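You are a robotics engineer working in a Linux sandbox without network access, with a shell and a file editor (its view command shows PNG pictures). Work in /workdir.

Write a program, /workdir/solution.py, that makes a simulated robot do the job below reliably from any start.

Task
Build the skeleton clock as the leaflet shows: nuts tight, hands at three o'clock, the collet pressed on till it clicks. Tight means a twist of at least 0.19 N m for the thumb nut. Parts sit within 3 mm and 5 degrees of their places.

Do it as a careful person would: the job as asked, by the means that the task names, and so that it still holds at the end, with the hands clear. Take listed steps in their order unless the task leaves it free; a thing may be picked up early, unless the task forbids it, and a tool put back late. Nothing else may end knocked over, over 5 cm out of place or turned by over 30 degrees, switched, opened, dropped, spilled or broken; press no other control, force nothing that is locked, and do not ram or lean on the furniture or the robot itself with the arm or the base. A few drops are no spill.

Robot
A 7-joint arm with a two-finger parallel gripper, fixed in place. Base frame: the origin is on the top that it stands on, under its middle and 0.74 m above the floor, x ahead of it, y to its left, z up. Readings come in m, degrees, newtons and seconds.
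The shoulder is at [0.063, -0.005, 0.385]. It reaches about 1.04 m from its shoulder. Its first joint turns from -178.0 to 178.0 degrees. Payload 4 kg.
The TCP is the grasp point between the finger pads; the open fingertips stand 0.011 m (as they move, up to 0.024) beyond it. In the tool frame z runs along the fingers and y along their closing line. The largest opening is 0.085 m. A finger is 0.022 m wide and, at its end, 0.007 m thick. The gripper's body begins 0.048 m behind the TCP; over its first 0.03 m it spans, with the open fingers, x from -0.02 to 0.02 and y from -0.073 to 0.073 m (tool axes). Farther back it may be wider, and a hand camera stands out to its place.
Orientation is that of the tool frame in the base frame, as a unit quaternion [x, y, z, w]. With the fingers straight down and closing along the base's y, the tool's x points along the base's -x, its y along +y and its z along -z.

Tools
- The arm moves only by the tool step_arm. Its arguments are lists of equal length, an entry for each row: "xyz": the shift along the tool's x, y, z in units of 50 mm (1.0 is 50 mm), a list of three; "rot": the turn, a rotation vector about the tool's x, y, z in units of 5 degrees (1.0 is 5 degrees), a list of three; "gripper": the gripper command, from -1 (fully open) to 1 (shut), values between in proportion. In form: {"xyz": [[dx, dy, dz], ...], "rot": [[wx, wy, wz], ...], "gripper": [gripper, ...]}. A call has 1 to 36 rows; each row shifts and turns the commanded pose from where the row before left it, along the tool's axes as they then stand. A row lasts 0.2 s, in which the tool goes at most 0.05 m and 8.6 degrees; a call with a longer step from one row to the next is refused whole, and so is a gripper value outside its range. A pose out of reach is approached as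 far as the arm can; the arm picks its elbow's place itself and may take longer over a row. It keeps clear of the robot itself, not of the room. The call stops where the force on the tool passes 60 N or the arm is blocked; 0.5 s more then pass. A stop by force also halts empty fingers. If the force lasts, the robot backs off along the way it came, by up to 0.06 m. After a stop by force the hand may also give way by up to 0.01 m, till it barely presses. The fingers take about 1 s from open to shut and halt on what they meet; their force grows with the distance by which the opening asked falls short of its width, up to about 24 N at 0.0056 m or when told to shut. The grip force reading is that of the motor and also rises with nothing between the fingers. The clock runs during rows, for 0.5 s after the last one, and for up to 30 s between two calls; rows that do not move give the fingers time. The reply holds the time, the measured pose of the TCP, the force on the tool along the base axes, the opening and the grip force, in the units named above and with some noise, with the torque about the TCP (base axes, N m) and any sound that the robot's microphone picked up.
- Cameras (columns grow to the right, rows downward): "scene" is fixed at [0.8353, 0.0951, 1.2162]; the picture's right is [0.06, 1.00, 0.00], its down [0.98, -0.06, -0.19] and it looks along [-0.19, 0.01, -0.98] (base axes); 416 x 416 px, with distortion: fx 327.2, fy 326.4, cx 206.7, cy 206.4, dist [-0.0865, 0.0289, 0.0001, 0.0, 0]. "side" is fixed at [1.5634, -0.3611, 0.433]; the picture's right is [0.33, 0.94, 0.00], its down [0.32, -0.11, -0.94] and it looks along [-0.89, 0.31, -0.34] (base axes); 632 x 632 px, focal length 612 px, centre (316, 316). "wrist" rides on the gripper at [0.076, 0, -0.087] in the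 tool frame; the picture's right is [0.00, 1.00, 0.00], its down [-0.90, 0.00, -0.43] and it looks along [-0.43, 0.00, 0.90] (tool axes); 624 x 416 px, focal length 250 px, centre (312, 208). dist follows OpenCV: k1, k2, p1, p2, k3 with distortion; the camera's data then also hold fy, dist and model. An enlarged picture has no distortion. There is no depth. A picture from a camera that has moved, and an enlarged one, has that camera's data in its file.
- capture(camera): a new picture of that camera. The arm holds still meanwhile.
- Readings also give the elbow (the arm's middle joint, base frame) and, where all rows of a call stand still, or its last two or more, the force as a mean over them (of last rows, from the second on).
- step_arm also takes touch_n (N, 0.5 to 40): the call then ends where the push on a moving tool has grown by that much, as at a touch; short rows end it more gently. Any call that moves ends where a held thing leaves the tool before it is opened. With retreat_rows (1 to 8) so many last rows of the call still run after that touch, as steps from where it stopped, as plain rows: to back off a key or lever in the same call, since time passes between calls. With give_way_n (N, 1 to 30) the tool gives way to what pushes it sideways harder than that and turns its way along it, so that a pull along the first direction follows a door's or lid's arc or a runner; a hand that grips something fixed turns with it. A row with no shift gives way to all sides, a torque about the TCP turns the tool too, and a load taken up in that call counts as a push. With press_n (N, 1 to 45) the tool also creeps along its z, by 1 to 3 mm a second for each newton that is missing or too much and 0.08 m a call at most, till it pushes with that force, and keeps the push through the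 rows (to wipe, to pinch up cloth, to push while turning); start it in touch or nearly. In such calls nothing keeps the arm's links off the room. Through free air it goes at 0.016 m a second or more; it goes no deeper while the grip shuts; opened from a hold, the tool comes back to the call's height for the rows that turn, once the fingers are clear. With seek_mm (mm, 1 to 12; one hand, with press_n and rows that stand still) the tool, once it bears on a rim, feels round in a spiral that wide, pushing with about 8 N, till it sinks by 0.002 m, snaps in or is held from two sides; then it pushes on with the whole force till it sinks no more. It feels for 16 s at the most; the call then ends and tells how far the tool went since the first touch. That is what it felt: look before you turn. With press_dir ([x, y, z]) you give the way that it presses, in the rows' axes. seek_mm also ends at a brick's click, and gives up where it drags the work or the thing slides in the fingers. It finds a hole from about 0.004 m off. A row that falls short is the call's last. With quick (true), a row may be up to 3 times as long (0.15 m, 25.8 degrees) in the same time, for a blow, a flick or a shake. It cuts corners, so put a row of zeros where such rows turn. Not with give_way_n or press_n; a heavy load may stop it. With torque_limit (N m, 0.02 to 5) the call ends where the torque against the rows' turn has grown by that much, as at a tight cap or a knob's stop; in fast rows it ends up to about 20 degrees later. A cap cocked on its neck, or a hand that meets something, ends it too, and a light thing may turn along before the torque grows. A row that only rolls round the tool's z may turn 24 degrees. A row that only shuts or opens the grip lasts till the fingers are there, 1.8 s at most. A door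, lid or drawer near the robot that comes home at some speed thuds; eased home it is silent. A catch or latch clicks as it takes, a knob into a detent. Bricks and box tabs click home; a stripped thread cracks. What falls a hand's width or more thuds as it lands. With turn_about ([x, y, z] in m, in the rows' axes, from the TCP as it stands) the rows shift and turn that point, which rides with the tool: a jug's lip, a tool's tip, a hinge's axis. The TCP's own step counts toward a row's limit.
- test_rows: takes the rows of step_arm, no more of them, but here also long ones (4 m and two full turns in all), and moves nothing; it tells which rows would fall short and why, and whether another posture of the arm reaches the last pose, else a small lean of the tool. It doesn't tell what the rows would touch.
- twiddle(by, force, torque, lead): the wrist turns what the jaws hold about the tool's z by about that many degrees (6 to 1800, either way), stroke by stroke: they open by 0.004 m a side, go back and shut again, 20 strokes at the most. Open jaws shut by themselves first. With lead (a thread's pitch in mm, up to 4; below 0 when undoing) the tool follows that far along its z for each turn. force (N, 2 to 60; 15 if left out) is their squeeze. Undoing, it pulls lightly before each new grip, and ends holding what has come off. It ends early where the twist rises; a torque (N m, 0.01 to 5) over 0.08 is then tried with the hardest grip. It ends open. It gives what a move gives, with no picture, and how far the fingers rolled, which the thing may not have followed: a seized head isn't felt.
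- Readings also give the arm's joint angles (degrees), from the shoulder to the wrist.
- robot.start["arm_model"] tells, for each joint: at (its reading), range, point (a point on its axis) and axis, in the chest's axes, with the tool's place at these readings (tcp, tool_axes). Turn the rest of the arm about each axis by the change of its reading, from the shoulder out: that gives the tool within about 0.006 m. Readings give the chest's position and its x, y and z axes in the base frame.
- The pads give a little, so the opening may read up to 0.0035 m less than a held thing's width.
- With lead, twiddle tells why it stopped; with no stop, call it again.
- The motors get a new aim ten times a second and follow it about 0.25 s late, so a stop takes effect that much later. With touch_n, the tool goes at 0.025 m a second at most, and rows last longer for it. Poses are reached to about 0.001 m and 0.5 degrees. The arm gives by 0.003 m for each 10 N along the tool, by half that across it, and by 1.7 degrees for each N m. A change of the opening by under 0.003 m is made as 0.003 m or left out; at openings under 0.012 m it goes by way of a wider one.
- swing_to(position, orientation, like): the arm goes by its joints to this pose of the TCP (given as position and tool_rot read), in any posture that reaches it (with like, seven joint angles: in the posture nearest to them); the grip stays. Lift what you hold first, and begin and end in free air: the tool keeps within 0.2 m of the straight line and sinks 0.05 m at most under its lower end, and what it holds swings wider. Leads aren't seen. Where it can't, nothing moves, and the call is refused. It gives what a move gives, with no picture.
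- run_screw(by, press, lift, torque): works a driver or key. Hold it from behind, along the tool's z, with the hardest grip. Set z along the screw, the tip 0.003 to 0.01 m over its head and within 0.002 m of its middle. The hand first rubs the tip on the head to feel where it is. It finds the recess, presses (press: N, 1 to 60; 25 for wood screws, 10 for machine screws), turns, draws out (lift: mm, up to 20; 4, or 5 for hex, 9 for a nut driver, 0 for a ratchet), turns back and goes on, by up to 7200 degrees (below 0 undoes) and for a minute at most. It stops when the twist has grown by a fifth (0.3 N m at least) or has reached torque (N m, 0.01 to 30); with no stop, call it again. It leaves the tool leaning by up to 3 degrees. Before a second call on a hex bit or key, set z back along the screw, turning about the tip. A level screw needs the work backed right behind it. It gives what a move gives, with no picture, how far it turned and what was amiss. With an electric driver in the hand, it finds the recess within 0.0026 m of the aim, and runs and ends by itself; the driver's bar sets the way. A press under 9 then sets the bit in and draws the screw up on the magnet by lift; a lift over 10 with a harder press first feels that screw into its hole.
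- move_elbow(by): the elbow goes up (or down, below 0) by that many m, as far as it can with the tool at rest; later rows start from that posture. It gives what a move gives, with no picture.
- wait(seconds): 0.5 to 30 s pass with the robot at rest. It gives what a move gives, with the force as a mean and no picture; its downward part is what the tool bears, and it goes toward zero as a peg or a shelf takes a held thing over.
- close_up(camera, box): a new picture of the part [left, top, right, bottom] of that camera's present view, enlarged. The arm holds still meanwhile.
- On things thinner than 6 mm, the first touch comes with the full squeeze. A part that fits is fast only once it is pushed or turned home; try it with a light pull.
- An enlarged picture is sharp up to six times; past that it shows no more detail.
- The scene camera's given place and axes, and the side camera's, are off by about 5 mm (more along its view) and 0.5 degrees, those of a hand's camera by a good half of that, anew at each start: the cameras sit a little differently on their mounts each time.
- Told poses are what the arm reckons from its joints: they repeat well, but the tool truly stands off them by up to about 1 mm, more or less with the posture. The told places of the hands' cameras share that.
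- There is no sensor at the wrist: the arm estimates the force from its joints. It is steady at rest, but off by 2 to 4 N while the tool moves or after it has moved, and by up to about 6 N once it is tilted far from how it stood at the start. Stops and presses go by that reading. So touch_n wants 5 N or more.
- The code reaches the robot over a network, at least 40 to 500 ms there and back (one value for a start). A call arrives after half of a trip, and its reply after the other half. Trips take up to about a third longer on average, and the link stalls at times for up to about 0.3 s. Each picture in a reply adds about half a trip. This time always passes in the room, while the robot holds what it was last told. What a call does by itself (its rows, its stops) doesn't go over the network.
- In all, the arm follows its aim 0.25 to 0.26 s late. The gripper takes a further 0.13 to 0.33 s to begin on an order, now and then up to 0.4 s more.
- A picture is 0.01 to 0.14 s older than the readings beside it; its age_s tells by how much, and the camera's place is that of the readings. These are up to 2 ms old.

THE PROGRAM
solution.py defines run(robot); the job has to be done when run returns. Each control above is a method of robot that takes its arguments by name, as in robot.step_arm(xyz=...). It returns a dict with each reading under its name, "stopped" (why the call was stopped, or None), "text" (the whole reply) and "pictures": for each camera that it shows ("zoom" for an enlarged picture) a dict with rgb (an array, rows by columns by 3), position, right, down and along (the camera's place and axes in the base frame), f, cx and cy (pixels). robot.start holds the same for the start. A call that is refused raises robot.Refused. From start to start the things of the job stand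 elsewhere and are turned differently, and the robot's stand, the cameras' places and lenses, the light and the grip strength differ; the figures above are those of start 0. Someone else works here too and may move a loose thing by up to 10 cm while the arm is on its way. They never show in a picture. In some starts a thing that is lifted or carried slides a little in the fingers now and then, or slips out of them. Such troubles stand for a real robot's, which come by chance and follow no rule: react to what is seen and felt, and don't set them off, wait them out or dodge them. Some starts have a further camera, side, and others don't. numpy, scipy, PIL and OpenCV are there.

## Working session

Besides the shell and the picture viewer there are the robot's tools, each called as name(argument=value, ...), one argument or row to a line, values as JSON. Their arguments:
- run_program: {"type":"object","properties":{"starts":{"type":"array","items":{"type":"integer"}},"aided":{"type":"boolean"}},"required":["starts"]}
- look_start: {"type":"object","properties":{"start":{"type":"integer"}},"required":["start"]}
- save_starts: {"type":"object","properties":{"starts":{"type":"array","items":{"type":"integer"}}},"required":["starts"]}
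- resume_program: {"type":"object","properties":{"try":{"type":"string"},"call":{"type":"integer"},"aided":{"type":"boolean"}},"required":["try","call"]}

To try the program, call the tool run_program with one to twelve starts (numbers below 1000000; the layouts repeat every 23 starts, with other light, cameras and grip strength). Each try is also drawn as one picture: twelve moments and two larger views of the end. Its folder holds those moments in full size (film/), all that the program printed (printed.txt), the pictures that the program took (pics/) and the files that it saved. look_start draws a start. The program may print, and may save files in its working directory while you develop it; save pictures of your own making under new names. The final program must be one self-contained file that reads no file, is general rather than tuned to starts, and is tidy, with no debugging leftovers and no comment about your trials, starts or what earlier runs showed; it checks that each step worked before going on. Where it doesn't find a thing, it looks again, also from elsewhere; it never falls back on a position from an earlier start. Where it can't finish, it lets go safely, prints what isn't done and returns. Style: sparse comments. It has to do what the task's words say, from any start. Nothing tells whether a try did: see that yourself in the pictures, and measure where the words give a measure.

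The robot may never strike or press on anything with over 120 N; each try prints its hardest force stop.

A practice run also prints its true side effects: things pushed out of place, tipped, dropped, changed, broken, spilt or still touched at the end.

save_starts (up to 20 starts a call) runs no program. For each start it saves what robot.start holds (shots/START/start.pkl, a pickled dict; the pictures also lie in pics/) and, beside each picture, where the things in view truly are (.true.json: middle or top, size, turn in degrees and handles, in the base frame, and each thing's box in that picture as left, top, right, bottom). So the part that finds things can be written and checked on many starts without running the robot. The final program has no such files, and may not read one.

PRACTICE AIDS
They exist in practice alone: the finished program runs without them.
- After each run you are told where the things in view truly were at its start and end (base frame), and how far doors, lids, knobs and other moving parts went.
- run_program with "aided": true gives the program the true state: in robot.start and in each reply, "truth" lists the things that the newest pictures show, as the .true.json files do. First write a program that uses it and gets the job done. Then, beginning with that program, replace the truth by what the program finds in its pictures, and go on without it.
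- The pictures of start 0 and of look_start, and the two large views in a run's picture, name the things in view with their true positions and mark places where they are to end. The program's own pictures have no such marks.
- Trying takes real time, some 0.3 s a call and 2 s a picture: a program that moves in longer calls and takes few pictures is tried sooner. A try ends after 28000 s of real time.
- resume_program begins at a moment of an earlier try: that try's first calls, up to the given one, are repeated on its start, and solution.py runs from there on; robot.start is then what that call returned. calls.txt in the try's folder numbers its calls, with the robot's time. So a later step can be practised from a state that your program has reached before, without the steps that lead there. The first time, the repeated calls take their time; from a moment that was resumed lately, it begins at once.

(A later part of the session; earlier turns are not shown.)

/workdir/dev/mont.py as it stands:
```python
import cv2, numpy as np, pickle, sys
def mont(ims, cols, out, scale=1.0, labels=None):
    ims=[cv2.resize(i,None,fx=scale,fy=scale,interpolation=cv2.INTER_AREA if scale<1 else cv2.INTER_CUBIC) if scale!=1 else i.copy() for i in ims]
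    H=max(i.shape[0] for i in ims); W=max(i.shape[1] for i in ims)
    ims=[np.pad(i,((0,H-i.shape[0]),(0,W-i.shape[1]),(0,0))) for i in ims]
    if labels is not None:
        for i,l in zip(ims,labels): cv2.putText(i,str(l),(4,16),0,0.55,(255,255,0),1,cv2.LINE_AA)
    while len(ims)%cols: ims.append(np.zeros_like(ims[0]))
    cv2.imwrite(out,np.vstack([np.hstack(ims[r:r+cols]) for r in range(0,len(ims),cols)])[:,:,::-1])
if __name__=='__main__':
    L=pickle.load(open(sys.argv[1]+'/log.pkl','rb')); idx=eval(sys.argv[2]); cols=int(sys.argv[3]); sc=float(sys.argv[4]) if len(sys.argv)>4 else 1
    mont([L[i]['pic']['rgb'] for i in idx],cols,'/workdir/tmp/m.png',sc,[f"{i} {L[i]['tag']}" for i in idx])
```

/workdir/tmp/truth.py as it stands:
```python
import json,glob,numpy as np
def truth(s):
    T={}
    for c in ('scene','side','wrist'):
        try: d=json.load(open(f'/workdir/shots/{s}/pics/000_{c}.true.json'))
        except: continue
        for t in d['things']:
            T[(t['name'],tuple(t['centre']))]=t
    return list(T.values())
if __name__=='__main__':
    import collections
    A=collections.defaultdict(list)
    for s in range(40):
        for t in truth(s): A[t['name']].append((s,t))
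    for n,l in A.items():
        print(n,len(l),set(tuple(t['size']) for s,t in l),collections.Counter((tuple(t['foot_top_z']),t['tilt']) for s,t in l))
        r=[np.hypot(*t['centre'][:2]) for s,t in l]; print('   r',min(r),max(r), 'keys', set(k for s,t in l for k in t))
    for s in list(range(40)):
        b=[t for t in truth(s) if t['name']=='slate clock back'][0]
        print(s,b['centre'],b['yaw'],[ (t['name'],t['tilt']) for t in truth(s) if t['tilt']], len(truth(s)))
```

```bash
cd /workdir; cat src/e_bench.py
```

```text
# ---------------------------------------------------------------- finding things

# A step of the leaflet: the part, its seat on the slate, and the top of the pins that it goes over.
Step = namedtuple('Step', 'name seat top')
STEPS = [
    *[Step('pillar', at(*spot, SLATE_TOP), 79) for spot in STUDS],
    Step('barrel', at(*BARREL, SLATE_TOP), 77),
    Step('copper gear', at(*CENTRE, SLATE_TOP), 108),
    Step('brass gear', at(*THIRD, SLATE_TOP), 71),
    Step('escape gear', at(*ESCAPE, SLATE_TOP), 71),
    Step('anchor', at(*ANCHOR, SLATE_TOP + 1), 71),
    Step('plate', at(z=PLATE_TOP - 4), 108),
    Step('bell', at(*POST, 36), 68),
    *[Step('nut', at(*spot, PLATE_TOP), 79) for spot in STUDS],
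    Step('ring', at(z=PLATE_TOP + 0.5), 108),
    Step('hour hand', at(z=78.8) @ rz(-90), 108),
    Step('minute hand', at(z=88.5), 108),
    Step('collet', at(z=98.8), 108),
]
KIT = Counter([step.name for step in STEPS] + ['slate', 'leaflet', 'tray', 'tray'])
LOOKALIKES = [('pillar', 'nut', 'collet'), ('barrel', 'copper gear', 'brass gear'),
              ('anchor', 'hour hand', 'minute hand'), ('escape gear', 'bell'), ('plate',), ('ring',)]
TINTED, SMALL = sum(LOOKALIKES[:3], ()), sum(LOOKALIKES[:4], ())


def lookalikes(name):
    return next(group for group in LOOKALIKES if name in group)


def parallax(point, A, B):
    a, b = A[:3, 3] - point, B[:3, 3] - point
    return np.degrees(np.arctan2(norm(np.cross(a, b)), a @ b))


class Bench:
    """Keeps track of what lies where, and moves the hand among it."""

    def __init__(self, robot):
        self.arm, self.things, self.mirages, self.hints = Arm(robot), [], [], []
        self.bumps, self.barred = [], []
        self.slate = self.grasp = self.drift = self.spots = None
        self.surveys = 0

    def room(self, without=None, snug=False):
        return Room([t for t in self.things if t is not without], self.bumps, self.barred, snug)

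    def surroundings(self):
        return self.room(self.grasp and self.grasp.thing)

    def named(self, name):
        return [t for t in self.things if t.name == name and not t.fitted]

    @property
    def missing(self):
        return list((KIT - Counter(t.name for t in self.things)).elements())

    def support(self, points, inset=0.0):
        """The height of the slate, tray or table under each point."""
        heights = np.zeros(np.shape(points)[:-1])
        for thing, low, high, top in ([(self.slate, (-75, -99), (75, 150), SLATE_TOP)] * bool(self.slate) +
                                      [(tray, -TRAY, TRAY, TRAY_TOP) for tray in self.named('tray')]):
            places = carry(inv(thing.T), points)[..., :2]
            heights = np.maximum(heights, top * (np.minimum(places - low, high - places).min(-1) > inset))
        return heights

    def intrudes(self, name, T):
        """Whether such a thing at T would reach into its support, or be one that is fitted already."""
        thing = Thing(name, T)
        return (self.support(thing.points, 6) - thing.points[:, 2]).max() > 3.5 or any(
            other.fitted and other.name == name and norm(other.middle - thing.middle) < 12 for other in self.things)

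    def floors(self, thing):
        """The heights that the thing may be lying on."""
        heights = {*self.support(thing.points, -4)}
        if min(abs(thing.points[:, 2].min() - height) for height in heights) > 2:
            heights.add(thing.points[:, 2].min())
        if thing.name == 'plate':
            heights = {0, PLATE_REST, thing.points[:, 2].min()}
        elif self.support(thing.middle) == SLATE_TOP and thing.doubt > 4:
            heights |= {SLATE_TOP} | {round(t.T[2, 3] + t.shape.painted[:, 2].max()) for t in self.things
                                      if t.fitted and t.name in ('plate', 'ring')}
        return heights

    def in_front(self, point):
        """Whether that is on the work's side of the leaflet; behind it the room is unknown."""
        return all(carry(inv(leaflet.T), point)[1] < 60 for leaflet in self.named('leaflet'))

    def boxes(self):
        boxes = hand_boxes(0, max(self.arm.width, self.arm.opening))
        if self.grasp:
            points = carry(self.grasp.held, bulk(self.grasp.thing.name))
            points[:, 1] = np.abs(points[:, 1])
            boxes = np.r_[boxes, [[points.min(0) * (1, 0, 1), points.max(0)]]]
        return boxes

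    def check_grip(self):
        if self.grasp and self.arm.width < 2:
            thing, place, self.grasp = self.grasp.thing, self.arm.T[:3, 3], None
            thing.T = at(*place[:2], self.support(place)) @ at(*-thing.shape.middle * (1, 1, 0))
            thing.doubt = max(15.0, thing.shape.radius / 2)
            self.arm.opening = 40
            if flat(place - self.slate.middle) < 160:
                self.slate.doubt = 1.0
            raise Setback(f'the {thing.name} slipped out')

    def head_for(self, goal):
        arm = self.arm
        arm.straighten()
        route = self.surroundings().route(arm.aim, goal, self.boxes(), arm.reply['joint angles'][6], bool(self.grasp))
        stopped = arm.move(*route, step=24 if self.grasp else 40, rest=3)
        self.check_grip()
        return not stopped and max(arm.miss(goal)) < 3.5

    def travel(self, goal):
        if self.arm.flipped or not self.head_for(goal):
            self.arm.back_off()
            aloft = from_polar(np.clip(azimuth(self.arm.T[:, 3]), -50, 50), 540, 380)
            self.head_for(aloft)
            if self.arm.T[2, 3] > 300:
                self.arm.unwind(aloft)
            if not self.head_for(goal):
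                self.barred.append(goal)
                raise Setback('the arm did not get there')

    def look(self, point=None, half=None):
        picture = self.arm.look(point, half)
        if self.grasp:
            self.grasp.thing.T = self.arm.T @ self.grasp.held
        near = self.arm.T[:3, 3] if point is None else point
        picture.blockers += [(t.shape, t.T) for t in self.things if t.doubt <= 1 and t.name not in ('tray', 'leaflet')
                             and norm(t.middle - near) < t.shape.radius + 90]
        return picture

    def view(self, point, half, distance=100, unlike=None):
        """A picture of what lies around point, from another direction than that of the camera unlike."""
        def cost(T):
            return awkwardness(T) + self.arm.miss(T)[1] / 40 + self.arm.miss(T)[0] / 200 + norm(T[:3, 3] - point) / 15

        self.arm.opening = self.arm.opening if self.grasp else 60
        room, boxes = self.surroundings(), self.boxes()
        poses = [tool_at(point, azimuth(point) + heading, tilt) @ at(-15, side, -distance - more)
                 for heading in range(-90, 91, 30) for tilt in (-15, 0, 15, 30, 45)
                 for side in (-85, 85) for more in (0, 40, 90, 150)]
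        for T in sorted(poses, key=cost):
            if unlike is None or parallax(point, T @ MOUNT, unlike) > 28:
                if reachable(T) and lowest(boxes, T) > 40 and room.clear(T, boxes, 10):
                    if room.in_sight((T @ MOUNT)[:3, 3], point):
                        self.travel(T)
                        return self.look(point, half)
        raise Gone('there is no place to look from')

    # -- from afar

    def gather(self, picture, names, centre, radius, surplus, fallen=False):
        """Looks for those things of the named kinds that are not accounted for."""
        missing = [name for name in self.missing if name in names]
        cells = (busy_cells if fallen else grid_cells)(picture, missing, centre, radius)
        for _, name, T in discover(picture, missing, cells, surplus, fallen):
            thing = Thing(name, T)
            height = self.support(thing.middle) if name in HOLDS else 0
            thing.doubt = 15.0 if height == SLATE_TOP else 5.0
            height = PLATE_REST if name == 'plate' and height == TRAY_TOP else height
            height += thing.middle[2] - thing.points[:, 2].min()
            thing.T = at(*picture.meet(picture.project(thing.middle), height) - thing.middle) @ T
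            self.things.append(thing)

    def gather_rest(self, picture, names, centre, radius):
        """Looks for plain steel and for what has fallen over, wherever the hand is not in the way."""
        from_hand = picture.depth(self.arm.T[:3, 3]) < 200
        for low, high in hand_boxes(0, self.arm.width)[:-3] if from_hand else self.boxes():
            for side in (-1, 1):
                corners = np.array(list(product(*zip(low - 4, high + 4)))) * (1, side, 1)
                picture.claim_hull(carry(self.arm.T, corners))
        self.gather(picture, names, centre, radius, -0.1, fallen=True)

    def survey(self):
        """Takes stock with the fixed camera, the arm drawn back."""
        self.travel(from_polar((np.clip(azimuth(self.arm.T[:, 3]), -40, 40), -55, 55)[self.surveys % 3], 240, 450))
        self.surveys += 1
        picture = self.arm.overview()
        if self.drift is not None:
            picture.T = self.drift @ picture.T
        for thing in list(self.things):
            settled = thing.fitted or thing.name not in KIT or thing is self.slate and thing.doubt < 5
            if not settled and not (self.grasp and thing is self.grasp.thing):
                score, T = search(picture, thing.shape, [thing.T], 25)[0]
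                if score < 0.8 * plain(thing.name) or flat(T[:, 3] - thing.T[:, 3]) > 12:
                    self.things.remove(thing)
        self.claim(picture, [t for t in self.things if t.name in ('leaflet', 'slate')])
        self.gather(picture, ['slate', 'leaflet'], (450, 0), 700, 0.05)
        if self.slate not in self.things:
            self.adopt_slate(picture)
        table, within = table_mask(picture, self.slate.T)
        picture.blank(~within)
        bare, middle = picture.copy(), self.slate.middle
        bare.blank(picture.claimed)
        self.claim(bare, self.named('tray'))
        self.gather(bare, ['tray'], middle, 500, 0)
        parts = [t for t in self.things + self.mirages if t.name in HOLDS]
        self.claim(picture, parts)
        self.gather(picture, ['plate', 'ring'], middle, 650, 0.1)
        for plate in self.named('plate'):
            if self.support(plate.middle) == TRAY_TOP and not self.named('rack'):
                self.things.append(Thing('rack', plate.T @ at(z=-PLATE_REST)))
        self.claim(picture, self.named('rack'))
        self.gather(picture, TINTED, middle, 700, 0.05)
        picture.claim_hull(Room.STAND)
        self.gather_rest(picture, SMALL, middle, 700)
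        self.hints = [spot for spot, _ in busy_spots(picture, middle, 700)]
        self.chart(picture, table, within)

    def adopt_slate(self, picture):
        if not self.named('slate'):
            self.things += [self.slate] * bool(self.slate)
            raise Setback('the slate is not in view')
        found = self.named('slate')[0]
        found.T = register([picture], found.shape, found.T, None)[0]
        if self.slate:
            self.move_clock(found.T @ inv(self.slate.T))
        self.slate = found

    @staticmethod
    def claim(picture, things):
        for thing in things:
            picture.claim(thing.shape, thing.T)

    def chart(self, picture, *masks):
        """Notes places to put things down, each with the radius that is free and the distance from the table's edge."""
        grid = np.array([from_polar(a, r, 0)[:3, 3] for r in range(300, 701, 20) for a in np.arange(-120, 121, 1200 / r)])
        free, inland = (picture.value(cv2.distanceTransform(np.uint8(mask), cv2.DIST_L2, 3), grid) *
                        picture.depth(grid) / picture.f for mask in masks)
        for tray in self.named('tray'):
            inset = (TRAY - np.abs(carry(inv(tray.T), grid)[:, :2])).min(1)
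            grid[inset > 0, 2], free[inset > 0] = TRAY_TOP, inset[inset > 0]
        for thing in self.things:
            if thing.name != 'tray':
                free = np.minimum(free, clearance(grid, thing) - 25 * (lean(thing.T) > 7))
        free = np.minimum(free, flat(grid[:, None] - Room.STAND[::9]).min(1) - 110)
        self.spots = np.c_[grid, free, inland][(free > 12) & [self.in_front(spot) for spot in grid]]

    def free_spots(self, thing):
        spots, free, inland = self.spots[:, :3], self.spots[:, 3], self.spots[:, 4]
        for other in self.things:
            if other is not thing and other.name != 'tray':
                free = np.minimum(free, clearance(spots, other))
        spare, chosen = free - flat(bulk(thing.name) - thing.shape.middle).max(), []
        bother = flat(spots - thing.middle) / 30 + np.abs(flat(spots - SHOULDER) - 460) / 15 + 2 * spots[:, 2]
        for i in np.argsort(bother - np.minimum(spare, 30) - np.minimum(inland / 3, 50)):
            if spare[i] > 8 and len(chosen) < (7 if inland[i] > 120 else 3):
                if all(norm(spots[i] - spot) > 30 + 12 * len(chosen) for spot in chosen):
                    chosen.append(spots[i])
        return chosen

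    def scan(self, point, name, radius):
        """Looks for a missing part around point with the hand's camera."""
        point = np.r_[point[:2], 0]
        picture = self.view(point, radius + 35, radius + 60)
        self.claim(picture, [t for t in self.things + self.mirages if t.name not in ('slate', 'tray')])
        self.gather(picture, {name} & {*TINTED}, point, radius, 0.15)
        self.gather_rest(picture, [name], point, radius)

    def looks(self, name):
        """The ways to look for a missing part, the likeliest first."""
        for mirage in [t for t in self.mirages if t.name == name][-1:]:
            yield partial(self.scan, mirage.middle, name, 130)
        for forget in (False, False, True):
            if forget:
                self.mirages.clear()
            yield self.survey
            for other in [t for t in self.things if t.name in lookalikes(name) and t.doubt > 1.5]:
                yield partial(self.identify, other)
            for spot in sorted(filter(self.in_front, self.hints), key=lambda spot: flat(spot - self.slate.middle)):
                yield partial(self.things.append, Thing(name, at(*spot[:2], self.support(spot)), 10.0))
        for radius, step in ((480, 28), (720, 19), (270, 45)):
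            for turn in step * np.array([0, 1, -1, 2, -2]):
                spot = from_polar(azimuth(self.slate.middle) + turn, radius, 0)[:3, 3]
                if self.in_front(spot):
                    yield partial(self.scan, spot, name, 170)

    def find(self, name, seat):
        """A loose part of that kind, near the seat if there are several, and close pictures of it."""
        looks = self.looks(name)
        for _ in range(50):
            if self.named(name):
                thing = min(self.named(name), key=lambda t: flat(t.middle - seat) * (1 + t.trouble))
                thing.trouble += 1
                try:
                    return thing, self.identify(thing)
                except Setback as setback:
                    if thing.name == name:
                        self.things.remove(thing)
                        self.mirages += [thing] * isinstance(setback, Gone)
            if name in self.missing:
                with suppress(Setback):
                    next(looks, lambda: None)()
        raise Missing(f'no loose {name} is to be found')

    # -- the slate

    @property
    def landmark(self):
        """The piece of the clock that shows best where it stands."""
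        return next((t for t in self.things if t.name == 'plate' and t.fitted), self.slate)

    def move_clock(self, shift):
        for thing in self.things:
            if thing.fitted or thing is self.slate:
                thing.T = shift @ thing.T

    def clock_stays(self, picture, T):
        here, nearby = (search(picture, self.landmark.shape, [T], reach, 0.4)[0][0] for reach in (2, 40))
        return here > 0.4 and nearby < here + 0.15

    def calibrate(self):
        """Measures where the clock stands, and how the camera sits on the hand, from several sides."""
        mark, arm, pictures = self.landmark, self.arm, []
        middle = carry(self.slate.T, (0, 30, 40))
        for heading, tilt, side in ((0, 0, 100), (-65, 0, 0), (0, 14, 0), (65, 0, 0), (0, 0, -100), (0, -12, 0)):
            T = tool_at(middle, azimuth(middle) + heading, tilt) @ at(-35, side, -165)
            while not self.surroundings().clear(T, self.boxes(), 15):
                T = at(z=20) @ T
            if reachable(T):
                self.travel(T)
                pictures.append(self.look(middle, 150))
        mount = freedom((3,) * 3, (0.2,) * 3) if self.drift is None else None
        T, correction = register(pictures, mark.shape, mark.T, mount)
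        for picture in pictures:
            picture.T = picture.T @ correction
        if sum(self.clock_stays(picture, T) for picture in pictures) < len(pictures) - 1:
            self.slate.doubt = 5.0
            self.survey()
            raise Setback('the slate has moved')
        guess = mark.middle
        self.move_clock(T @ inv(mark.T))
        arm.seating, self.slate.doubt = arm.seating @ correction, 0.0
        if self.drift is None:
            self.drift = at(*(mark.middle - guess)[:2])
            self.spots[:, :3] = carry(self.drift, self.spots[:, :3])
            for thing in self.things:
                if thing is not mark:
                    thing.T = self.drift @ thing.T
        return pictures

    # -- from close by

    def refresh(self, picture, thing):
        """Brings the loose things around this one up to date."""
        for other in sorted(self.things, key=lambda t: -t.shape.radius):
            near = norm(other.middle - thing.middle) < other.shape.radius + 70
            if near and other.doubt > 1 and other not in (thing, self.slate):
                coarse = min(1, 2.5 / other.shape.grain)
                T = search(picture, other.shape, [other.T], 12, coarse)[0][1]
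                T = fit([picture], other.shape, T, FLAT, other.shape.grain * coarse, 0.5)
                if rate([picture], other.shape, T) > plain(other.name):
                    other.T, other.doubt = T, 1.0

    def identify(self, thing):
        """Settles from close by what the thing is and how it lies; gives the pictures."""
        def glance(pictures, name, T):
            return credit(pictures, name, T) / plain(name)

        def located(options):
            return [(name, triangulate(pictures, SHAPES[name], T)) for name, T in options]

        def best(judge, options):
            return max(((judge(pictures, name, T) + 0.03 * (name == thing.name) - 0.45 * self.intrudes(name, T), name, T)
                        for name, T in options), key=itemgetter(0))

        spots, reach = [(*thing.middle[:2], z) for z in self.floors(thing)], 18 + max(thing.doubt, 4)
        thing.doubt, half = max(thing.doubt, 5.0), max(75, thing.shape.radius + 30)
        pictures = [self.view(thing.middle, half, 100 + thing.shape.radius / 3)]
        self.refresh(pictures[0], thing)
        kinds = [name for name in lookalikes(thing.name) if self.named(name) or name in self.missing]
        options = [(name, upright_near(pictures[0], SHAPES[name], spot, reach)) for name in kinds for spot in spots]
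        score, name, T = best(glance, options)
        doubtful = score < 1.3 or name == thing.name and (lean(thing.T) > 7 or thing.moved or thing.trouble > 1 or name == 'collet')
        if doubtful and name in SMALL:
            options += [(kind, T) for kind in {name, thing.name} for spot in spots
                        for T in fallen_near(pictures[0], SHAPES[kind], spot, reach)]
            score, name, T = best(glance, options)
        if score > 0.8 and (doubtful or lean(T) > 7 or self.support(thing.middle) == SLATE_TOP):
            options = [option for option in options if glance(pictures, *option) > 0.6 * score]
            pictures.append(self.view(carry(T, SHAPES[name].middle), half, unlike=pictures[0].T))
            score, name, T = best(merit, located(options))
            if not SHAPES[name].period:
                score, name, T = best(merit, [(name, T)] + located(product([name], swivelled(pictures, SHAPES[name], T))))
        if score < 1:
            raise Gone(f'the {thing.name} is not where it was')
        thing.T, thing.doubt = T, 1.5
        if name != thing.name:
            self.rename(thing, name)
            raise Setback(f'that is the {name}')
        return pictures

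    def rename(self, thing, name):
        """Gives the thing its true name; another that bore it wrongly takes the old one."""
        doubtful = [other for other in self.named(name) if other.doubt > 1]
        if sum(other.name == name for other in self.things) >= KIT[name] and doubtful:
            self.things.remove(doubtful[-1])
            self.things.append(Thing(thing.name, doubtful[-1].T))
        thing.name, thing.shape = name, SHAPES[name]
```

```bash
cd /workdir; cat src/f_job.py src/z_run.py; cat dev/tail.py; cat dev/ev.sh
```

```text
# ---------------------------------------------------------------- the job

MISREADINGS = (ValueError, IndexError, cv2.error)
LANDING = {'nut': 6.0, 'collet': 1.5}


class Job(Bench):
    ATTEMPTS = 24

    @property
    def left(self):
        return STEPS[sum(thing.fitted for thing in self.things):]

    def offset(self, thing, step):
        return inv(self.slate.T @ step.seat) @ thing.T

    def on_pin(self, thing, step):
        offset = self.offset(thing, step)
        return flat(offset[:, 3]) < 2.2 and lean(offset) < 5 and -4 < offset[2, 3] < 8

    def seated(self, thing, step):
        offset = self.offset(thing, step)
        turned = thing.shape.period == 360 and abs(yaw(offset)) > 3.5
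        return self.on_pin(thing, step) and abs(offset[2, 3]) < 2.8 and not turned

    # -- picking up

    def choose_grasp(self, thing, step):
        """A grasp that takes the thing to its seat, or else to a place where it can be taken better."""
        spots, heading = self.free_spots(thing), polar(self.arm.T)[3]
        for snug in (False, True):
            room = self.room(thing, snug)
            grasp = plan(thing, ways_for(thing, self.slate.T @ step.seat, spots, room), room, heading)
            if grasp:
                return grasp
        grasp = plan(thing, [Way(partial(rests, spots, None), detour=1)], room, heading, source=grabs)
        if grasp is None:
            self.bumps, self.barred = [], []
            raise Setback(f'no way to take the {thing.name}')
        return grasp

    def examine(self, thing, step, pictures):
        """Takes a last look from where the fingers set out; gives the grasp."""
        grasp = self.choose_grasp(thing, step)
        above = grasp.tool @ grasp.retreat(25)
        if all(parallax(thing.middle, picture.T, above @ MOUNT) < 18 for picture in pictures):
            pictures.append(self.view(thing.middle, thing.shape.radius + 30, unlike=above @ MOUNT))
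        self.arm.opening = min(grasp.opening + 13, OPEN)
        self.travel(above)
        pictures.append(self.look(thing.middle, thing.shape.radius + 18))
        T = triangulate(pictures, thing.shape, thing.T)
        if merit(pictures, thing.name, T) < 1:
            raise Setback(f'the views of the {thing.name} disagree')
        thing.T, thing.doubt = T, 0.3
        return self.choose_grasp(thing, step)

    def take(self, grasp):
        arm, thing = self.arm, grasp.thing
        near = grasp.tool @ grasp.retreat(6)
        if arm.miss(near)[1] > 20:
            self.travel(grasp.tool @ grasp.retreat(25))
        arm.opening = grasp.opening
        arm.move(near, step=20, rest=2)
        arm.settle(near, 0.6)
        if arm.move(grasp.tool, step=5, rest=1, touch_n=9) and arm.miss(grasp.tool)[0] > 2:
            self.bumps.append(carry(arm.T, [(0, y * (arm.width / 2 + 3), fingertip(arm.width)) for y in (-1, 1)]))
            arm.move(near, step=15)
            raise Setback(f'the fingers met something beside the {thing.name}')
        arm.settle(grasp.tool, 0.7)
        arm.grip(0)
        if not (grasp.hold.width - 5 if grasp.hold.depth else 2) < arm.width < grasp.hold.width + 2.5:
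            arm.grip(max(grasp.opening, min(arm.width + PLAY, OPEN)))
            arm.move(near, step=15)
            raise Setback(f'the fingers missed the {thing.name}')
        grasp.held = squared(inv(arm.T) @ thing.T, grasp.hold)
        self.grasp = grasp

    def lift(self):
        thing = self.grasp.thing
        if lean(thing.T) < 7 and thing.name != 'plate' and self.support(thing.middle) == TRAY_TOP and not thing.moved:
            self.things.append(Thing('peg', levelled(thing.T), 0.5))
        thing.moved = True
        self.arm.shift(z=22, step=8)
        self.check_grip()

    def look_at_held(self):
        shape = self.grasp.thing.shape
        return self.look(carry(self.arm.T @ self.grasp.held, shape.middle), shape.radius + 20)

    def gauge(self, picture):
        """Measures how the held thing sits between the fingers; tells whether that is plain."""
        grasp, arm, shape = self.grasp, self.arm, self.grasp.thing.shape
        point, down = carry(grasp.held, grasp.hold.point), -arm.T[2, :3] * (1, 0, 1)

        def slid(slide, pivot, roll):
            return arm.T @ at(*point + slide * down) @ ry(pivot) @ rx(roll) @ at(*-point) @ grasp.held

        ways = [(slide, pivot, 0) for slide in range(-4, 15, 2) for pivot in range(-20, 21, 4)]
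        if grasp.hold.normal is not None:
            ways += [(0, pivot, roll) for pivot in range(-12, 13, 4) for roll in range(-40, 41, 4)]
        coarse = picture.scaled(arm.T[:3, 3], 1.0)
        ways.sort(key=lambda way: -likeness(coarse, shape, slid(*way), 0).max())
        T = fit([picture], shape, slid(0, 0, 0), freedom((0.5, 0.5, 1.0), (0.7, 3, 1), arm.T), 0.8)
        steady = norm(carry(T, shape.middle) - carry(slid(0, 0, 0), shape.middle)) < 1.5
        options = [(rate([picture], shape, T) * (1.2 if steady else 1.04), T)]
        for way in ways[:3]:
            free = freedom((1, 0.5, 2), (4 if way[2] else 0.7, 5, 1), arm.T)
            T = fit([picture], shape, slid(*way), free, 1.2)
            options.append((rate([picture], shape, T), T))
        score, T = max(options, key=itemgetter(0))
        grasp.thing.T, grasp.held = T, inv(arm.T) @ T
        return score > 0.7 * plain(grasp.thing.name)

    # -- putting down

    def release(self):
        grasp, arm = self.grasp, self.arm
        self.check_grip()
        grasp.thing.T, grasp.thing.doubt, self.grasp = arm.T @ grasp.held, 1.5, None
        if arm.opening < grasp.opening:
            arm.grip(grasp.opening)
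        arm.move(arm.aim @ grasp.retreat(25), step=12, rest=2)

    def set_down(self):
        """Stands the held thing on a free spot, or else back where it came from."""
        grasp, arm, thing = self.grasp, self.arm, self.grasp.thing
        if grasp.goal is None:
            spots = self.free_spots(thing)
            for slant in (0, 22, -22, 55, -55, 90, -90, None):
                if grasp.goal is None:
                    grasp.goal = best_goal(grasp, Way(partial(rests, spots, slant)), self.room(thing))[1]
        goal, grasp.goal = grasp.origin if grasp.goal is None else grasp.goal, None
        self.travel(at(z=35) @ goal @ inv(grasp.held))
        self.gauge(self.look_at_held())
        tool = goal @ inv(grasp.held)
        if self.room(thing).clear(tool, grasp.boxes, 0.05) and reachable(tool):
            arm.settle(at(z=25) @ tool, 0.7)
        bears = arm.lower(55)
        self.check_grip()
        thing.T = arm.T @ grasp.held
        if not bears or thing.T[2, 3] > goal[2, 3] + 10 and grasp.tries < 4:
            grasp.tries += 1
            self.spots = self.spots[flat(self.spots[:, :3] - thing.middle) > 40]
            raise Setback(f'no rest for the {thing.name} here')
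        self.release()

    def align(self, step):
        """Brings the held thing just over its pins; tells whether it can go down there."""
        grasp, arm, thing = self.grasp, self.arm, self.grasp.thing
        spin = rz(yaw(inv(self.slate.T @ step.seat) @ grasp.goal))

        def hover(height):
            return self.slate.T @ at(z=height - step.seat[2, 3]) @ step.seat @ spin @ inv(grasp.held)

        def fits():
            T = hover(step.seat[2, 3])
            upright = 180 - lean(T) < MOST_TILT[thing.name] + 4
            return upright and reachable(T) and self.room(thing).clear(T, hand_boxes(arm.width, grasp.opening), 0.05)

        self.travel(hover(130))
        high = self.look()
        if not grasp.doubted and not self.clock_stays(high, self.landmark.T):
            grasp.doubted, self.slate.doubt = True, 1.0
            raise Setback('the slate seems to have moved')
        if not (self.gauge(high) and fits()):
            return False
        arm.move(hover(130), hover(step.top + 6), step=15, rest=3)
        self.check_grip()
        if not (self.gauge(self.look_at_held()) and fits()):
            return False
        arm.settle(hover(step.top + 3))
        return True

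    def insert(self, step):
        """Lowers the held thing down its pins as far as it goes by itself."""
        grasp, arm, thing = self.grasp, self.arm, self.grasp.thing
        rest = LANDING.get(thing.name, 0)

        def left():
            self.check_grip()
            return (inv(self.slate.T @ step.seat) @ arm.T @ grasp.held)[:3, 3] - rest * UP

        slack = min(6, 0.4 * (step.top - step.seat[2, 3] - rest))
        for enough in (2, slack, slack):
            if flat(left()) > 4.7:
                break
            arm.lower(left()[2] + 1.5)
            if left()[2] < enough:
                return
            arm.seek()
        grasp.tries, self.slate.doubt = grasp.tries + 1, 1.0
        arm.shift(z=max(step.top + 8 - step.seat[2, 3] - rest - left()[2], 0), step=10)
        raise Setback(f'the {thing.name} did not go down')

    def tighten(self):
        """Runs the nut down its thread till the twist rises, then turns it tight; tells whether it did."""
        arm, tight = self.arm, False
        for _ in range(5):
            arm.straighten()
            tight = arm.twiddle(1800, 0.25)
            if tight or arm.reply['stopped']:
                break
        return tight and arm.twiddle(45, 0.32) or tight

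    def press(self, thing):
        """Presses the collet on with the shut fingertips; tells whether it clicked."""
        arm = self.arm
        top = carry(thing.T, (0, 0, COLLET_TOP))
        arm.opening = 0
        above = tool_at(top + (fingertip(0) + 6) * UP, azimuth(top) + polar(arm.T)[3], 0)
        self.travel(above)
        arm.settle(above)
        arm.lower(14, step=2)
        clicked = any(arm.press(force) for force in (16, 26, 36))
        arm.opening = 40
        arm.shift(z=30, step=12, rest=2)
        return clicked

    def confirm(self, thing, step):
        """Looks whether the thing sits at its place."""
        thing.doubt = 1.5
        picture = self.look(thing.middle, thing.shape.radius + 20)
        seat = self.slate.T @ step.seat @ rz(yaw(self.offset(thing, step)))
        options = []
        for T, trust in ((thing.T, 1.0), (seat, 1.06), (at(z=7) @ seat, 0.95)):
            T = fit([picture], thing.shape, T, freedom((0.4, 0.4, 0.15), (0.5, 0.5, 5)), 0.8)
            options.append((trust * rate([picture], thing.shape, T), T))
        score, thing.T = max(options, key=itemgetter(0))
        return score > 0.7 * plain(thing.name) and self.seated(thing, step)

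    def fasten(self, thing, step):
        """Finishes a part that is on its pin and lets go."""
        fast = self.tighten() if thing.name == 'nut' else True
        if self.grasp:
            self.release()
        if thing.name == 'collet':
            fast = self.press(thing) or thing.trouble > 1
        if self.confirm(thing, step) and fast:
            self.accept(thing)
        else:
            self.slate.doubt = 1.0

    def accept(self, thing):
        thing.fitted, thing.doubt = True, 0.3
        self.bumps, self.barred = [], []

    # -- the steps

    def review(self, pictures):
        """Takes back the steps of the hands if these have been knocked."""
        for step in STEPS[:-len(self.left)][::-1]:
            if not step.name.endswith('hand'):
                break
            hand = next(thing for thing in self.things if thing.name == step.name and thing.fitted)
            hand.T = fit(pictures, hand.shape, hand.T, UPRIGHT)
            if rate(pictures, hand.shape, hand.T) > plain(hand.name) and self.seated(hand, step):
                break
            hand.fitted, hand.doubt = False, 15.0

    def advance(self):
        """Makes one go at the next step."""
        if self.slate is None or self.spots is None:
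            self.survey()
        if self.slate.doubt:
            self.review(self.calibrate())
        step = self.left[0]
        if self.grasp is None:
            if self.missing and self.surveys < 2:
                self.survey()
            thing, pictures = self.find(step.name, carry(self.slate.T, step.seat[:3, 3]))
            if self.seated(thing, step) and thing.name not in LANDING:
                return self.accept(thing)
            if thing.name == 'collet' and self.on_pin(thing, step):
                return self.fasten(thing, step)
            self.take(self.examine(thing, step, pictures))
            if thing.name == 'nut' and self.on_pin(thing, step):
                return self.fasten(thing, step)
            self.lift()
        grasp = self.grasp
        if not grasp.aside and (grasp.thing.name != step.name or grasp.tries > 1 or not self.align(step)):
            grasp.aside, grasp.goal = True, None
        if grasp.aside:
            self.set_down()
            grasp.thing.trouble = 0
        else:
            self.insert(step)
            self.fasten(grasp.thing, step)

    def build(self):
        goes = Counter()
        with suppress(Missing):
            while self.left and goes[len(self.left)] < self.ATTEMPTS:
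                goes[len(self.left)] += 1
                with suppress(Setback, self.arm.robot.Refused, *MISREADINGS):
                    self.advance()

    def stand_back(self):
        for _ in range(5):
            with suppress(Setback, self.arm.robot.Refused):
                if self.grasp:
                    self.grasp.goal = None
                    self.set_down()
                self.travel(from_polar(azimuth(self.arm.T[:, 3]), 330, 380))
                return


def run(robot):
    job = Job(robot)
    job.build()
    job.stand_back()
    if job.left:
        print('Not done:', ', '.join(step.name for step in job.left))


# ---- development hooks
import pickle as _pk, time as _tm, os as _os, json as _js, traceback as _tb
np.set_printoptions(precision=1, suppress=True, linewidth=200)
_OPT=_js.load(open('/workdir/dev/opt.json')); _LOG=[]; _N=[0]; _T=[0.0]; _F=open('trace.txt','w',buffering=1)
def _say(*a): print(f'[{_N[0]} {_T[0]:.0f}s]',*a,file=_F)
class _Proxy:
    def __init__(s,r): s._r=r; s.start=r.start; s.Refused=r.Refused
    def __getattr__(s,k):
        f=getattr(s._r,k)
        def g(**kw):
            _N[0]+=1
            try: o=f(**kw)
            except Exception as e: _say('REFUSED',k,e); raise
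            _T[0]=o.get('time_s',_T[0]); ex={a:b for a,b in kw.items() if a not in('xyz','rot','gripper','box')}
            if k!='close_up':
                skip=('time_s','position','tool_rot','ft_force','moment','grip_width','grip_force','joint angles','elbow','chest position','chest axes','text','pictures','stopped','truth','mean force',"joints allow a turn about the tool's z of")
                _say('   ',k,len(kw.get('xyz',())),ex or '',*((np.array(o['position'])*1000,'F',np.array(o['ft_force']),'w %.1f'%(o['grip_width']*1000),np.round(o['joint angles']).astype(int)) if 'position' in o else ()),o.get('stopped') or '',{a:b for a,b in o.items() if a not in skip} or '')
            if o.get('heard'): _say('SOUND',o['heard'])
            return o
        return g
_taken=Picture.taken.__func__
def _tk(cls,shot): p=_taken(cls,shot); p.n=_N[0]; return p
Picture.taken=classmethod(_tk)
_fit=fit
def fit(pictures,shape,T,free,*a,**k):
    R=_fit(pictures,shape,T,free,*a,**k); import sys as _s; who=_s._getframe(1).f_code.co_name
    if who!='likeliest':
        name=[n for n,s in SHAPES.items() if s is shape][0]; sc=[rate([p],shape,R) for p in pictures]
        _say('fit',who,name,'#%d'%len(_LOG),R[:3,3],'yaw %.1f lean %.1f'%(yaw(R),lean(R)),'moved',R[:3,3]-T[:3,3],'%.1f'%norm(rotvec(inv(T)@R)),'score',' '.join('%.2f'%x for x in sc))
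        _LOG.append(dict(who=who,name=name,T0=T,T=R,pics=[(getattr(p,'n',-1),p.T,p.f,p.centre,[([n for n,s in SHAPES.items() if s is b][:1] or round(b.blocks[0][1][0]*-2),W) for b,W in p.blockers]) for p in pictures]))
    return R
def _wrap(name,after=None,before=None):
    f=getattr(Job,name)
    def g(self,*a,**k):
        if before: before(self,*a)
        t0=_tm.process_time(); r=f(self,*a,**k)
        if after: after(self,r,_tm.process_time()-t0,*a)
        return r
    setattr(Job,name,g)
def _dump(self):
    r=self.arm.robot; self.arm.robot=None; rep=self.arm.reply; self.arm.reply={k:v for k,v in rep.items() if k!='pictures'}
    st=dict(self.__dict__); st['arm']=dict(self.arm.__dict__); d=lambda L:[{k:v for k,v in t.__dict__.items() if k!='shape'} for t in L]
    st['things']=d(self.things); st['mirages']=d(self.mirages); st['slate']=self.things.index(self.slate); st['grasp']=None
    _pk.dump(st,open(f'state_{_N[0]}.pkl','wb')); self.arm.robot=r; self.arm.reply=rep; _pk.dump(_LOG,open('fits.pkl','wb'))
def _save(self):
    step=self.left[0]
    if self.slate and not self.grasp: _dump(self)
_wrap('advance',before=_save)
_adv=Job.advance
def _advance(s):
    try: return _adv(s)
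    except MISREADINGS: _say('Error',_tb.format_exc()); raise
Job.advance=_advance
_wrap('clock_stays',lambda s,r,t,p,T:_say('clock_stays',r,*['%.2f'%search(p,s.landmark.shape,[T],k,0.4)[0][0] for k in (2,40)]))
_disc=discover
def discover(picture,names,cells,surplus,fallen=False):
    t=_tm.process_time(); r=_disc(picture,names,cells,surplus,fallen)
    if names: _say('discover %.0fs'%(_tm.process_time()-t),'fallen' if fallen else '',' '.join(f'{n}:{sc:.2f}'+('/%d'%lean(T) if lean(T)>5 else '')+('@%d,%d'%tuple(T[:2,3]) if fallen else '') for sc,n,T in r),'MISSING %s'%list((Counter(names)-Counter(n for _,n,_ in r)).elements()) if len(r)<len(names) else '')
    return r
_wrap('calibrate',lambda s,r,t:_say('seating',s.arm.seating[:3,3],rotvec(s.arm.seating)*10,'drift',s.drift[:2,3]))
_wrap('identify',lambda s,r,t,th:_say('identified %.0fs'%t,th.name,th.T[:3,3],'lean %.0f'%lean(th.T),'%.2f'%rate(r,th.shape,th.T),len(r)))
_wrap('choose_grasp',lambda s,r,t,*a:_say('grasp %.1fs cost %.1f'%(t,r.cost),polar(r.tool),'->',polar(r.goal@inv(r.held)),'hold at',carry(r.held,r.hold.point)-(0,0,fingertip(r.hold.width)),'ASIDE' if r.aside else ''))
_g=Job.gauge
def _gauge(s,p):
    h=s.grasp.held; r=_g(s,p); g=s.grasp; d=carry(g.held,g.hold.point)-carry(h,g.hold.point); w=rotvec(g.held@inv(h))
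    _say('gauged',g.thing.name,d,w,'%.2f'%rate([p],g.thing.shape,g.thing.T),'SLID' if norm(d)>1.5 or norm(w)>3 else '','' if r else 'UNSURE'); return r
Job.gauge=_gauge
_wrap('release',before=lambda s,*a:_say('release at',(inv(s.slate.T)@s.arm.T@s.grasp.held)[:3,3]))
_wrap('confirm',lambda s,r,t,th,st:_say('confirm',th.name,'OK' if r else 'NOT',s.offset(th,st)[:3,3],'yaw %.1f lean %.1f'%(yaw(s.offset(th,st)),lean(s.offset(th,st)))))
_lk=Arm.look
def _look(s,*a):
    p=_lk(s,*a); _keep(p); _say('    look p%d f %.0f'%(p.n,p.f)); return p
Arm.look=_look
def _keep(p): p.n=_N[0]; _pk.dump((p.rgb,p.f,p.centre,p.T),open(f'v{p.n}.pkl','wb'))
_ov=Arm.overview
def _overview(s,*a):
    p=_ov(s,*a); _keep(p); _say('overview p%d'%p.n); return p
Arm.overview=_overview
_si=Setback.__init__
def _sb(self,*a): _say('SETBACK',*a); Exception.__init__(self,*a)
Setback.__init__=_sb
def _load(robot,path):
    st=_pk.load(open(path,'rb')); job=Job(robot); a=st.pop('arm'); a['robot']=robot; job.arm.__dict__.update(a); job.arm.note(robot.start)
    def mk(d): t=Thing(d['name'],d['T']); t.__dict__.update(d); return t
    job.__dict__.update(st); job.things=[mk(d) for d in st['things']]; job.mirages=[mk(d) for d in st['mirages']]; job.slate=job.things[st['slate']]; _N[0]=int(path.split('_')[-1][:-4]); return job
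_run=run
def run(robot):
    robot=_Proxy(robot); STEPS[:]=[s for s in STEPS if s.name not in _OPT.get('skip',()) and s.name in _OPT.get('only',KIT)]
    if 'nuts' in _OPT:
        _k=int(abs(robot.start['position'][0])*1e4)%4; _nuts=[s for s in STEPS if s.name=='nut']; _drop=[id(s) for s in (_nuts[_k:]+_nuts[:_k])[_OPT['nuts']:]]; STEPS[:]=[s for s in STEPS if id(s) not in _drop]
    try:
        if _OPT.get('script'): exec(open(_OPT["script"]).read(),{**globals(),"robot":robot})
        elif _OPT.get('state'):
            job=_load(robot,_OPT['state'])
            job.ATTEMPTS=_OPT.get('attempts',24); STEPS[:]=STEPS[:_OPT.get('until')]; job.build(); _say('LEFT',[s.name for s in job.left]); job.stand_back()
        else: Job.ATTEMPTS=_OPT.get('attempts',24); STEPS[:]=STEPS[:_OPT.get('until')]; _run(robot)
    except BaseException: _say(_tb.format_exc()); print(_tb.format_exc()[-300:])
    _pk.dump(_LOG,open('fits.pkl','wb')); import resource as _rs; _say('END cpu %.0f mem %.0f'%(_tm.process_time(),_rs.getrusage(0).ru_maxrss/1024))
#!/bin/sh
# ev.sh RUN : events only
cd /workdir; dev/tr.sh $1 'STEP|SETBACK|SLID|UNSURE|ASIDE|\] confirm|SOUND|REFUSED|MISSING|LEFT|Error|seek_mm|swing_to|END' 400 | sed -E -e 's/ cpu [0-9]+$//' -e 's/^\[([0-9]+) [0-9]+s\]/\1/' -e 's/confirm [a-z ]+ OK.*/ok/' -e 's/ STEP//' -e "s/step_arm.*seek_mm.*\] w [0-9.]+ \[[^]]*\].*/SEEK/" -e 's/grasp .*ASIDE/ASIDE/' -e 's/discover.*MISSING/MISSING/' -e 's/SETBACK (the )?/!/' | cut -c1-${2:-80} | tr '\n' ';' | sed -E -e 's/;[0-9]+ ok;/ ok;/g' -e 's/([0-9]+ ASIDE;)[0-9]+ ASIDE;/\1/g' -e 's/[0-9]+ ([a-z]{3})[a-z ]* ok;/\1 /g'; echo
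```

```bash
cd /workdir; cat dev/t10.py; cat dev/lib.py; cat dev/t20.py; ls dev tmp | head -80
```

```text
# plans for every part of every layout, from the true poses
exec(open('/workdir/dev/lib.py').read())
from types import SimpleNamespace as NS
for s in map(int,sys.argv[1:]):
    j=Job.__new__(Job); j.bumps,j.mirages,j.barred=[],[],[]; j.grasp=None; j.arm=NS(T=from_polar(0,400,300),width=60,opening=60); j.arm.aim=j.arm.T
    j.arm.miss=lambda T:Arm.miss(j.arm,T); j.things=[]
    for k,T,tilt in true_poses(s):
        if tilt>60: T=at(*carry(T,(0,0,0))[:2],T[2,3])@rz(yaw(T))@ry(tilt)@at(*-SHAPES[k].middle); T=at(z=-carry(T,bulk(k))[:,2].min())@T
        j.things.append(Thing(k,T,1.0))
    j.slate=j.named('slate')[0]; j.things.append(Thing('leaflet',pickle.load(open('/workdir/dev/leaflets.pkl','rb'))[s]))
    j.spots=np.array([(*from_polar(a,r,0)[:3,3],60,200) for a in range(-100,101,10) for r in (350,450,550)])
    j.travel=lambda T:j.room().route(j.arm.T,T,j.boxes(),0,False); j.look=lambda *a:None
    out=[]
    for st in STEPS:
        if not j.named(st.name): continue
        th=min(j.named(st.name),key=lambda t:flat(t.middle-carry(j.slate.T,st.seat[:3,3]))); t=time.time()
        try:
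            j.view(th.middle,0); g=j.choose_grasp(th,st); p=polar(g.tool); q=polar(g.goal@inv(g.held))
            if g.aside or abs(p[4])>12 or abs(p[5])>0 or g.cost>14: out.append('%s r%.0f h%.0f t%.0f/%.0f>h%.0f t%.0f c%.0f%s %.0fs'%(st.name[:6],p[1],p[3],p[4],p[5],q[3],q[4],g.cost,' ASIDE'*g.aside,time.time()-t)) if g.aside or g.cost>9 else 0
        except Setback as e: out.append('!! %s r%.0f %s'%(st.name,flat(th.middle-SHOULDER),e))
        th.T,th.fitted,th.doubt=j.slate.T@st.seat,True,0.3
    print(s,'; '.join(out),flush=True)
import glob as _g, pickle, sys, time, json
for _f in sorted(_g.glob('/workdir/src/[a-y]_*.py')): exec(compile(open(_f).read(),_f,'exec'))
sys.path[:0]=['/workdir/dev','/workdir/tmp']
from mont import mont
from truth import truth
np.set_printoptions(precision=2, suppress=True, linewidth=170)
KIND={'slate clock back':'slate','clock pillar':'pillar','spring barrel':'barrel','large copper gear':'copper gear','small brass gear':'brass gear','steel escape gear':'escape gear','pallet anchor':'anchor','pierced clock plate':'plate','clock bell':'bell','thumb nut':'nut','chapter ring':'ring','hour hand':'hour hand','minute hand':'minute hand'}
OFF={'slate':(0,38),'plate':(0,5),'anchor':(0,-8),'hour hand':(0,15.5),'minute hand':(0,26.5)}
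def true_poses(s):
    out=[]
    for t in truth(s):
        k=KIND.get(t['name'],t['name']); o=OFF.get(k,(0,0))
        out.append((k,at(t['centre'][0]*1000,t['centre'][1]*1000,t['foot_top_z'][0]*1000)@rz(t['yaw'])@at(-o[0],-o[1]),t['tilt']))
    return out
def draw(pic,items,zoom=1,around=None,half=None,gamma=0.7):
    rgb=pic.rgb; c=np.zeros(2)
    if around is not None:
        h=int(half*pic.f/pic.depth(around)); c=np.round(pic.project(around)).astype(int)-h; rgb=window(rgb,c,(2*h,2*h)); zoom=zoom/(2*h)
    im=cv2.resize(rgb,None,fx=zoom,fy=zoom,interpolation=cv2.INTER_CUBIC); im=(255*(im/255.)**gamma).astype(np.uint8)
    for sh,T in items:
        X,uv,n=pic.outline(sh,T)
        for p,q in zip((uv-c+.5)*zoom-.5,n):
            t=np.array([q[1],-q[0]])*1.0; cv2.line(im,tuple(((p-t)*16).astype(int)),tuple(((p+t)*16).astype(int)),(255,0,255),1,cv2.LINE_AA,4)
    return im
def oldlog(run):
    L=pickle.load(open(f'/workdir/runs/{run}/log.pkl','rb')); return L,[Picture.taken(l['pic']) for l in L]
def picfile(run,n):
    f=_g.glob(f'/workdir/runs/{run}*/pics/{n:03d}_zoom.png')[0]; return f
def shot(run,n):
    f=picfile(run,n); j=json.load(open(f[:-3]+'json')); j['rgb']=np.ascontiguousarray(cv2.imread(f)[:,:,::-1]); return Picture.taken(j)
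def mosaics(run):
    ns=sorted(int(f.split('/')[-1].split('_')[0]) for f in _g.glob(f'/workdir/runs/{run}*/pics/*_zoom.json'))
    ns=[n for n in ns if cv2.imread(picfile(run,n)).shape[1]==416] if len(ns)<40 else [n for n in ns[:12] if cv2.imread(picfile(run,n)).shape[1]==416]
    return stitched([shot(run,n) for n in ns[:9]])
def fits(run): return pickle.load(open(_g.glob(f'/workdir/runs/{run}*/fits.pkl')[0],'rb'))
def fitpics(run,e,src=None):
    out=[]
    for n,T,f,c,bl in e['pics']:
        try: p=shot(run,n)
        except IndexError: p=shot(src,n)
        p.T=T; p.blockers=[(SHAPES[b[0]] if isinstance(b,list) else finger_shape(abs(b)),W) for b,W in bl]; out.append(p)
    return out

def pic(run,n):
    return Picture(*pickle.load(open(_g.glob(f'/workdir/runs/{run}*/v{n}.pkl')[0],'rb')))
def fitpics(run,e):
    out=[]
    for n,T,f,c,bl in e['pics']:
        p=pic(run,n); p.T=T; p.blockers=[(SHAPES[b[0]] if isinstance(b,list) else finger_shape(abs(b)),W) for b,W in bl]; out.append(p)
    return out
def rect(p,T,half,k=12):
    g=(np.indices((2*half*k,)*2).transpose(2,1,0)+.5)/k-half; g[...,1]*=-1
    uv=p.project(carry(T,np.dstack([g,0*g[...,0]]).reshape(-1,3))).reshape(*g.shape)
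    return cv2.remap(p.rgb,np.float32(uv),None,cv2.INTER_CUBIC)
from types import SimpleNamespace as NS
def loadjob(run,n):
    st=pickle.load(open(_g.glob(f'/workdir/runs/{run}*/state_{n}.pkl')[0],'rb')); job=Job.__new__(Job); a=st.pop('arm'); job.__dict__.update(st); job.arm=Arm.__new__(Arm); job.arm.__dict__.update(a)
    def mk(d): t=Thing(d['name'],d['T']); t.__dict__.update(d); return t
    job.things=[mk(d) for d in st['things']]; job.mirages=[mk(d) for d in st['mirages']]; job.slate=job.things[st['slate']]
    job.barred=[]
    if job.spots.shape[1]==4: job.spots=np.c_[job.spots,200+0*job.spots[:,0]]
    return job
exec(open('/workdir/dev/t15.py').read().split("if __name__")[0])
R='028_start'; ims=[]
for c in [('029_start27',(406,408),'collet'),(R+'70',(482,484),'collet'),(R+'70',(505,507),'collet'),(R+'70',(551,553),'collet'),(R+'56',(444,446),'nut',(239,-391,9),71),(R+'56',(448,450),'nut'),(R+'56',(488,490),'nut'),(R+'56',(420,422),'nut',(668,-127,68))]:
    ims+=case(*c)
mont(ims,8,'/workdir/tmp/m.png',1,['']*len(ims))
dev:
base0.py
build.sh
ev.sh
f.sh
leaflets.pkl
lib.py
m1.py
m2.py
m3.py
m4.py
m5.py
mont.py
opt.json
s1.py
see.py
sub.py
t1.py
t10.py
t11.py
t12.py
t13.py
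t14.py
t15.py
t16.py
t17.py
t18.py
t19.py
t2.py
t20.py
t21.py
t22.py
t23.py
t3.py
t4.py
t5.py
t6.py
t7.py
t8.py
t9.py
tail.py
tr.sh
tune.py
v0.py

tmp:
__pycache__
a.png
a.py
a.txt
all_scene0.png
all_scene1.png
all_side0.png
all_side1.png
b.png
b.txt
c006.pkl
c007.pkl
c1.py
c2.py
c3.py
c4.py
c5.py
c6.py
c7.py
c8.py
c9.py
e.py
e1.py
e2.py
e3.py
e4.py
e5.py
e6.py
e_job_old.py
m.png
m1.png
m2.png
o1.txt
o2.txt
```

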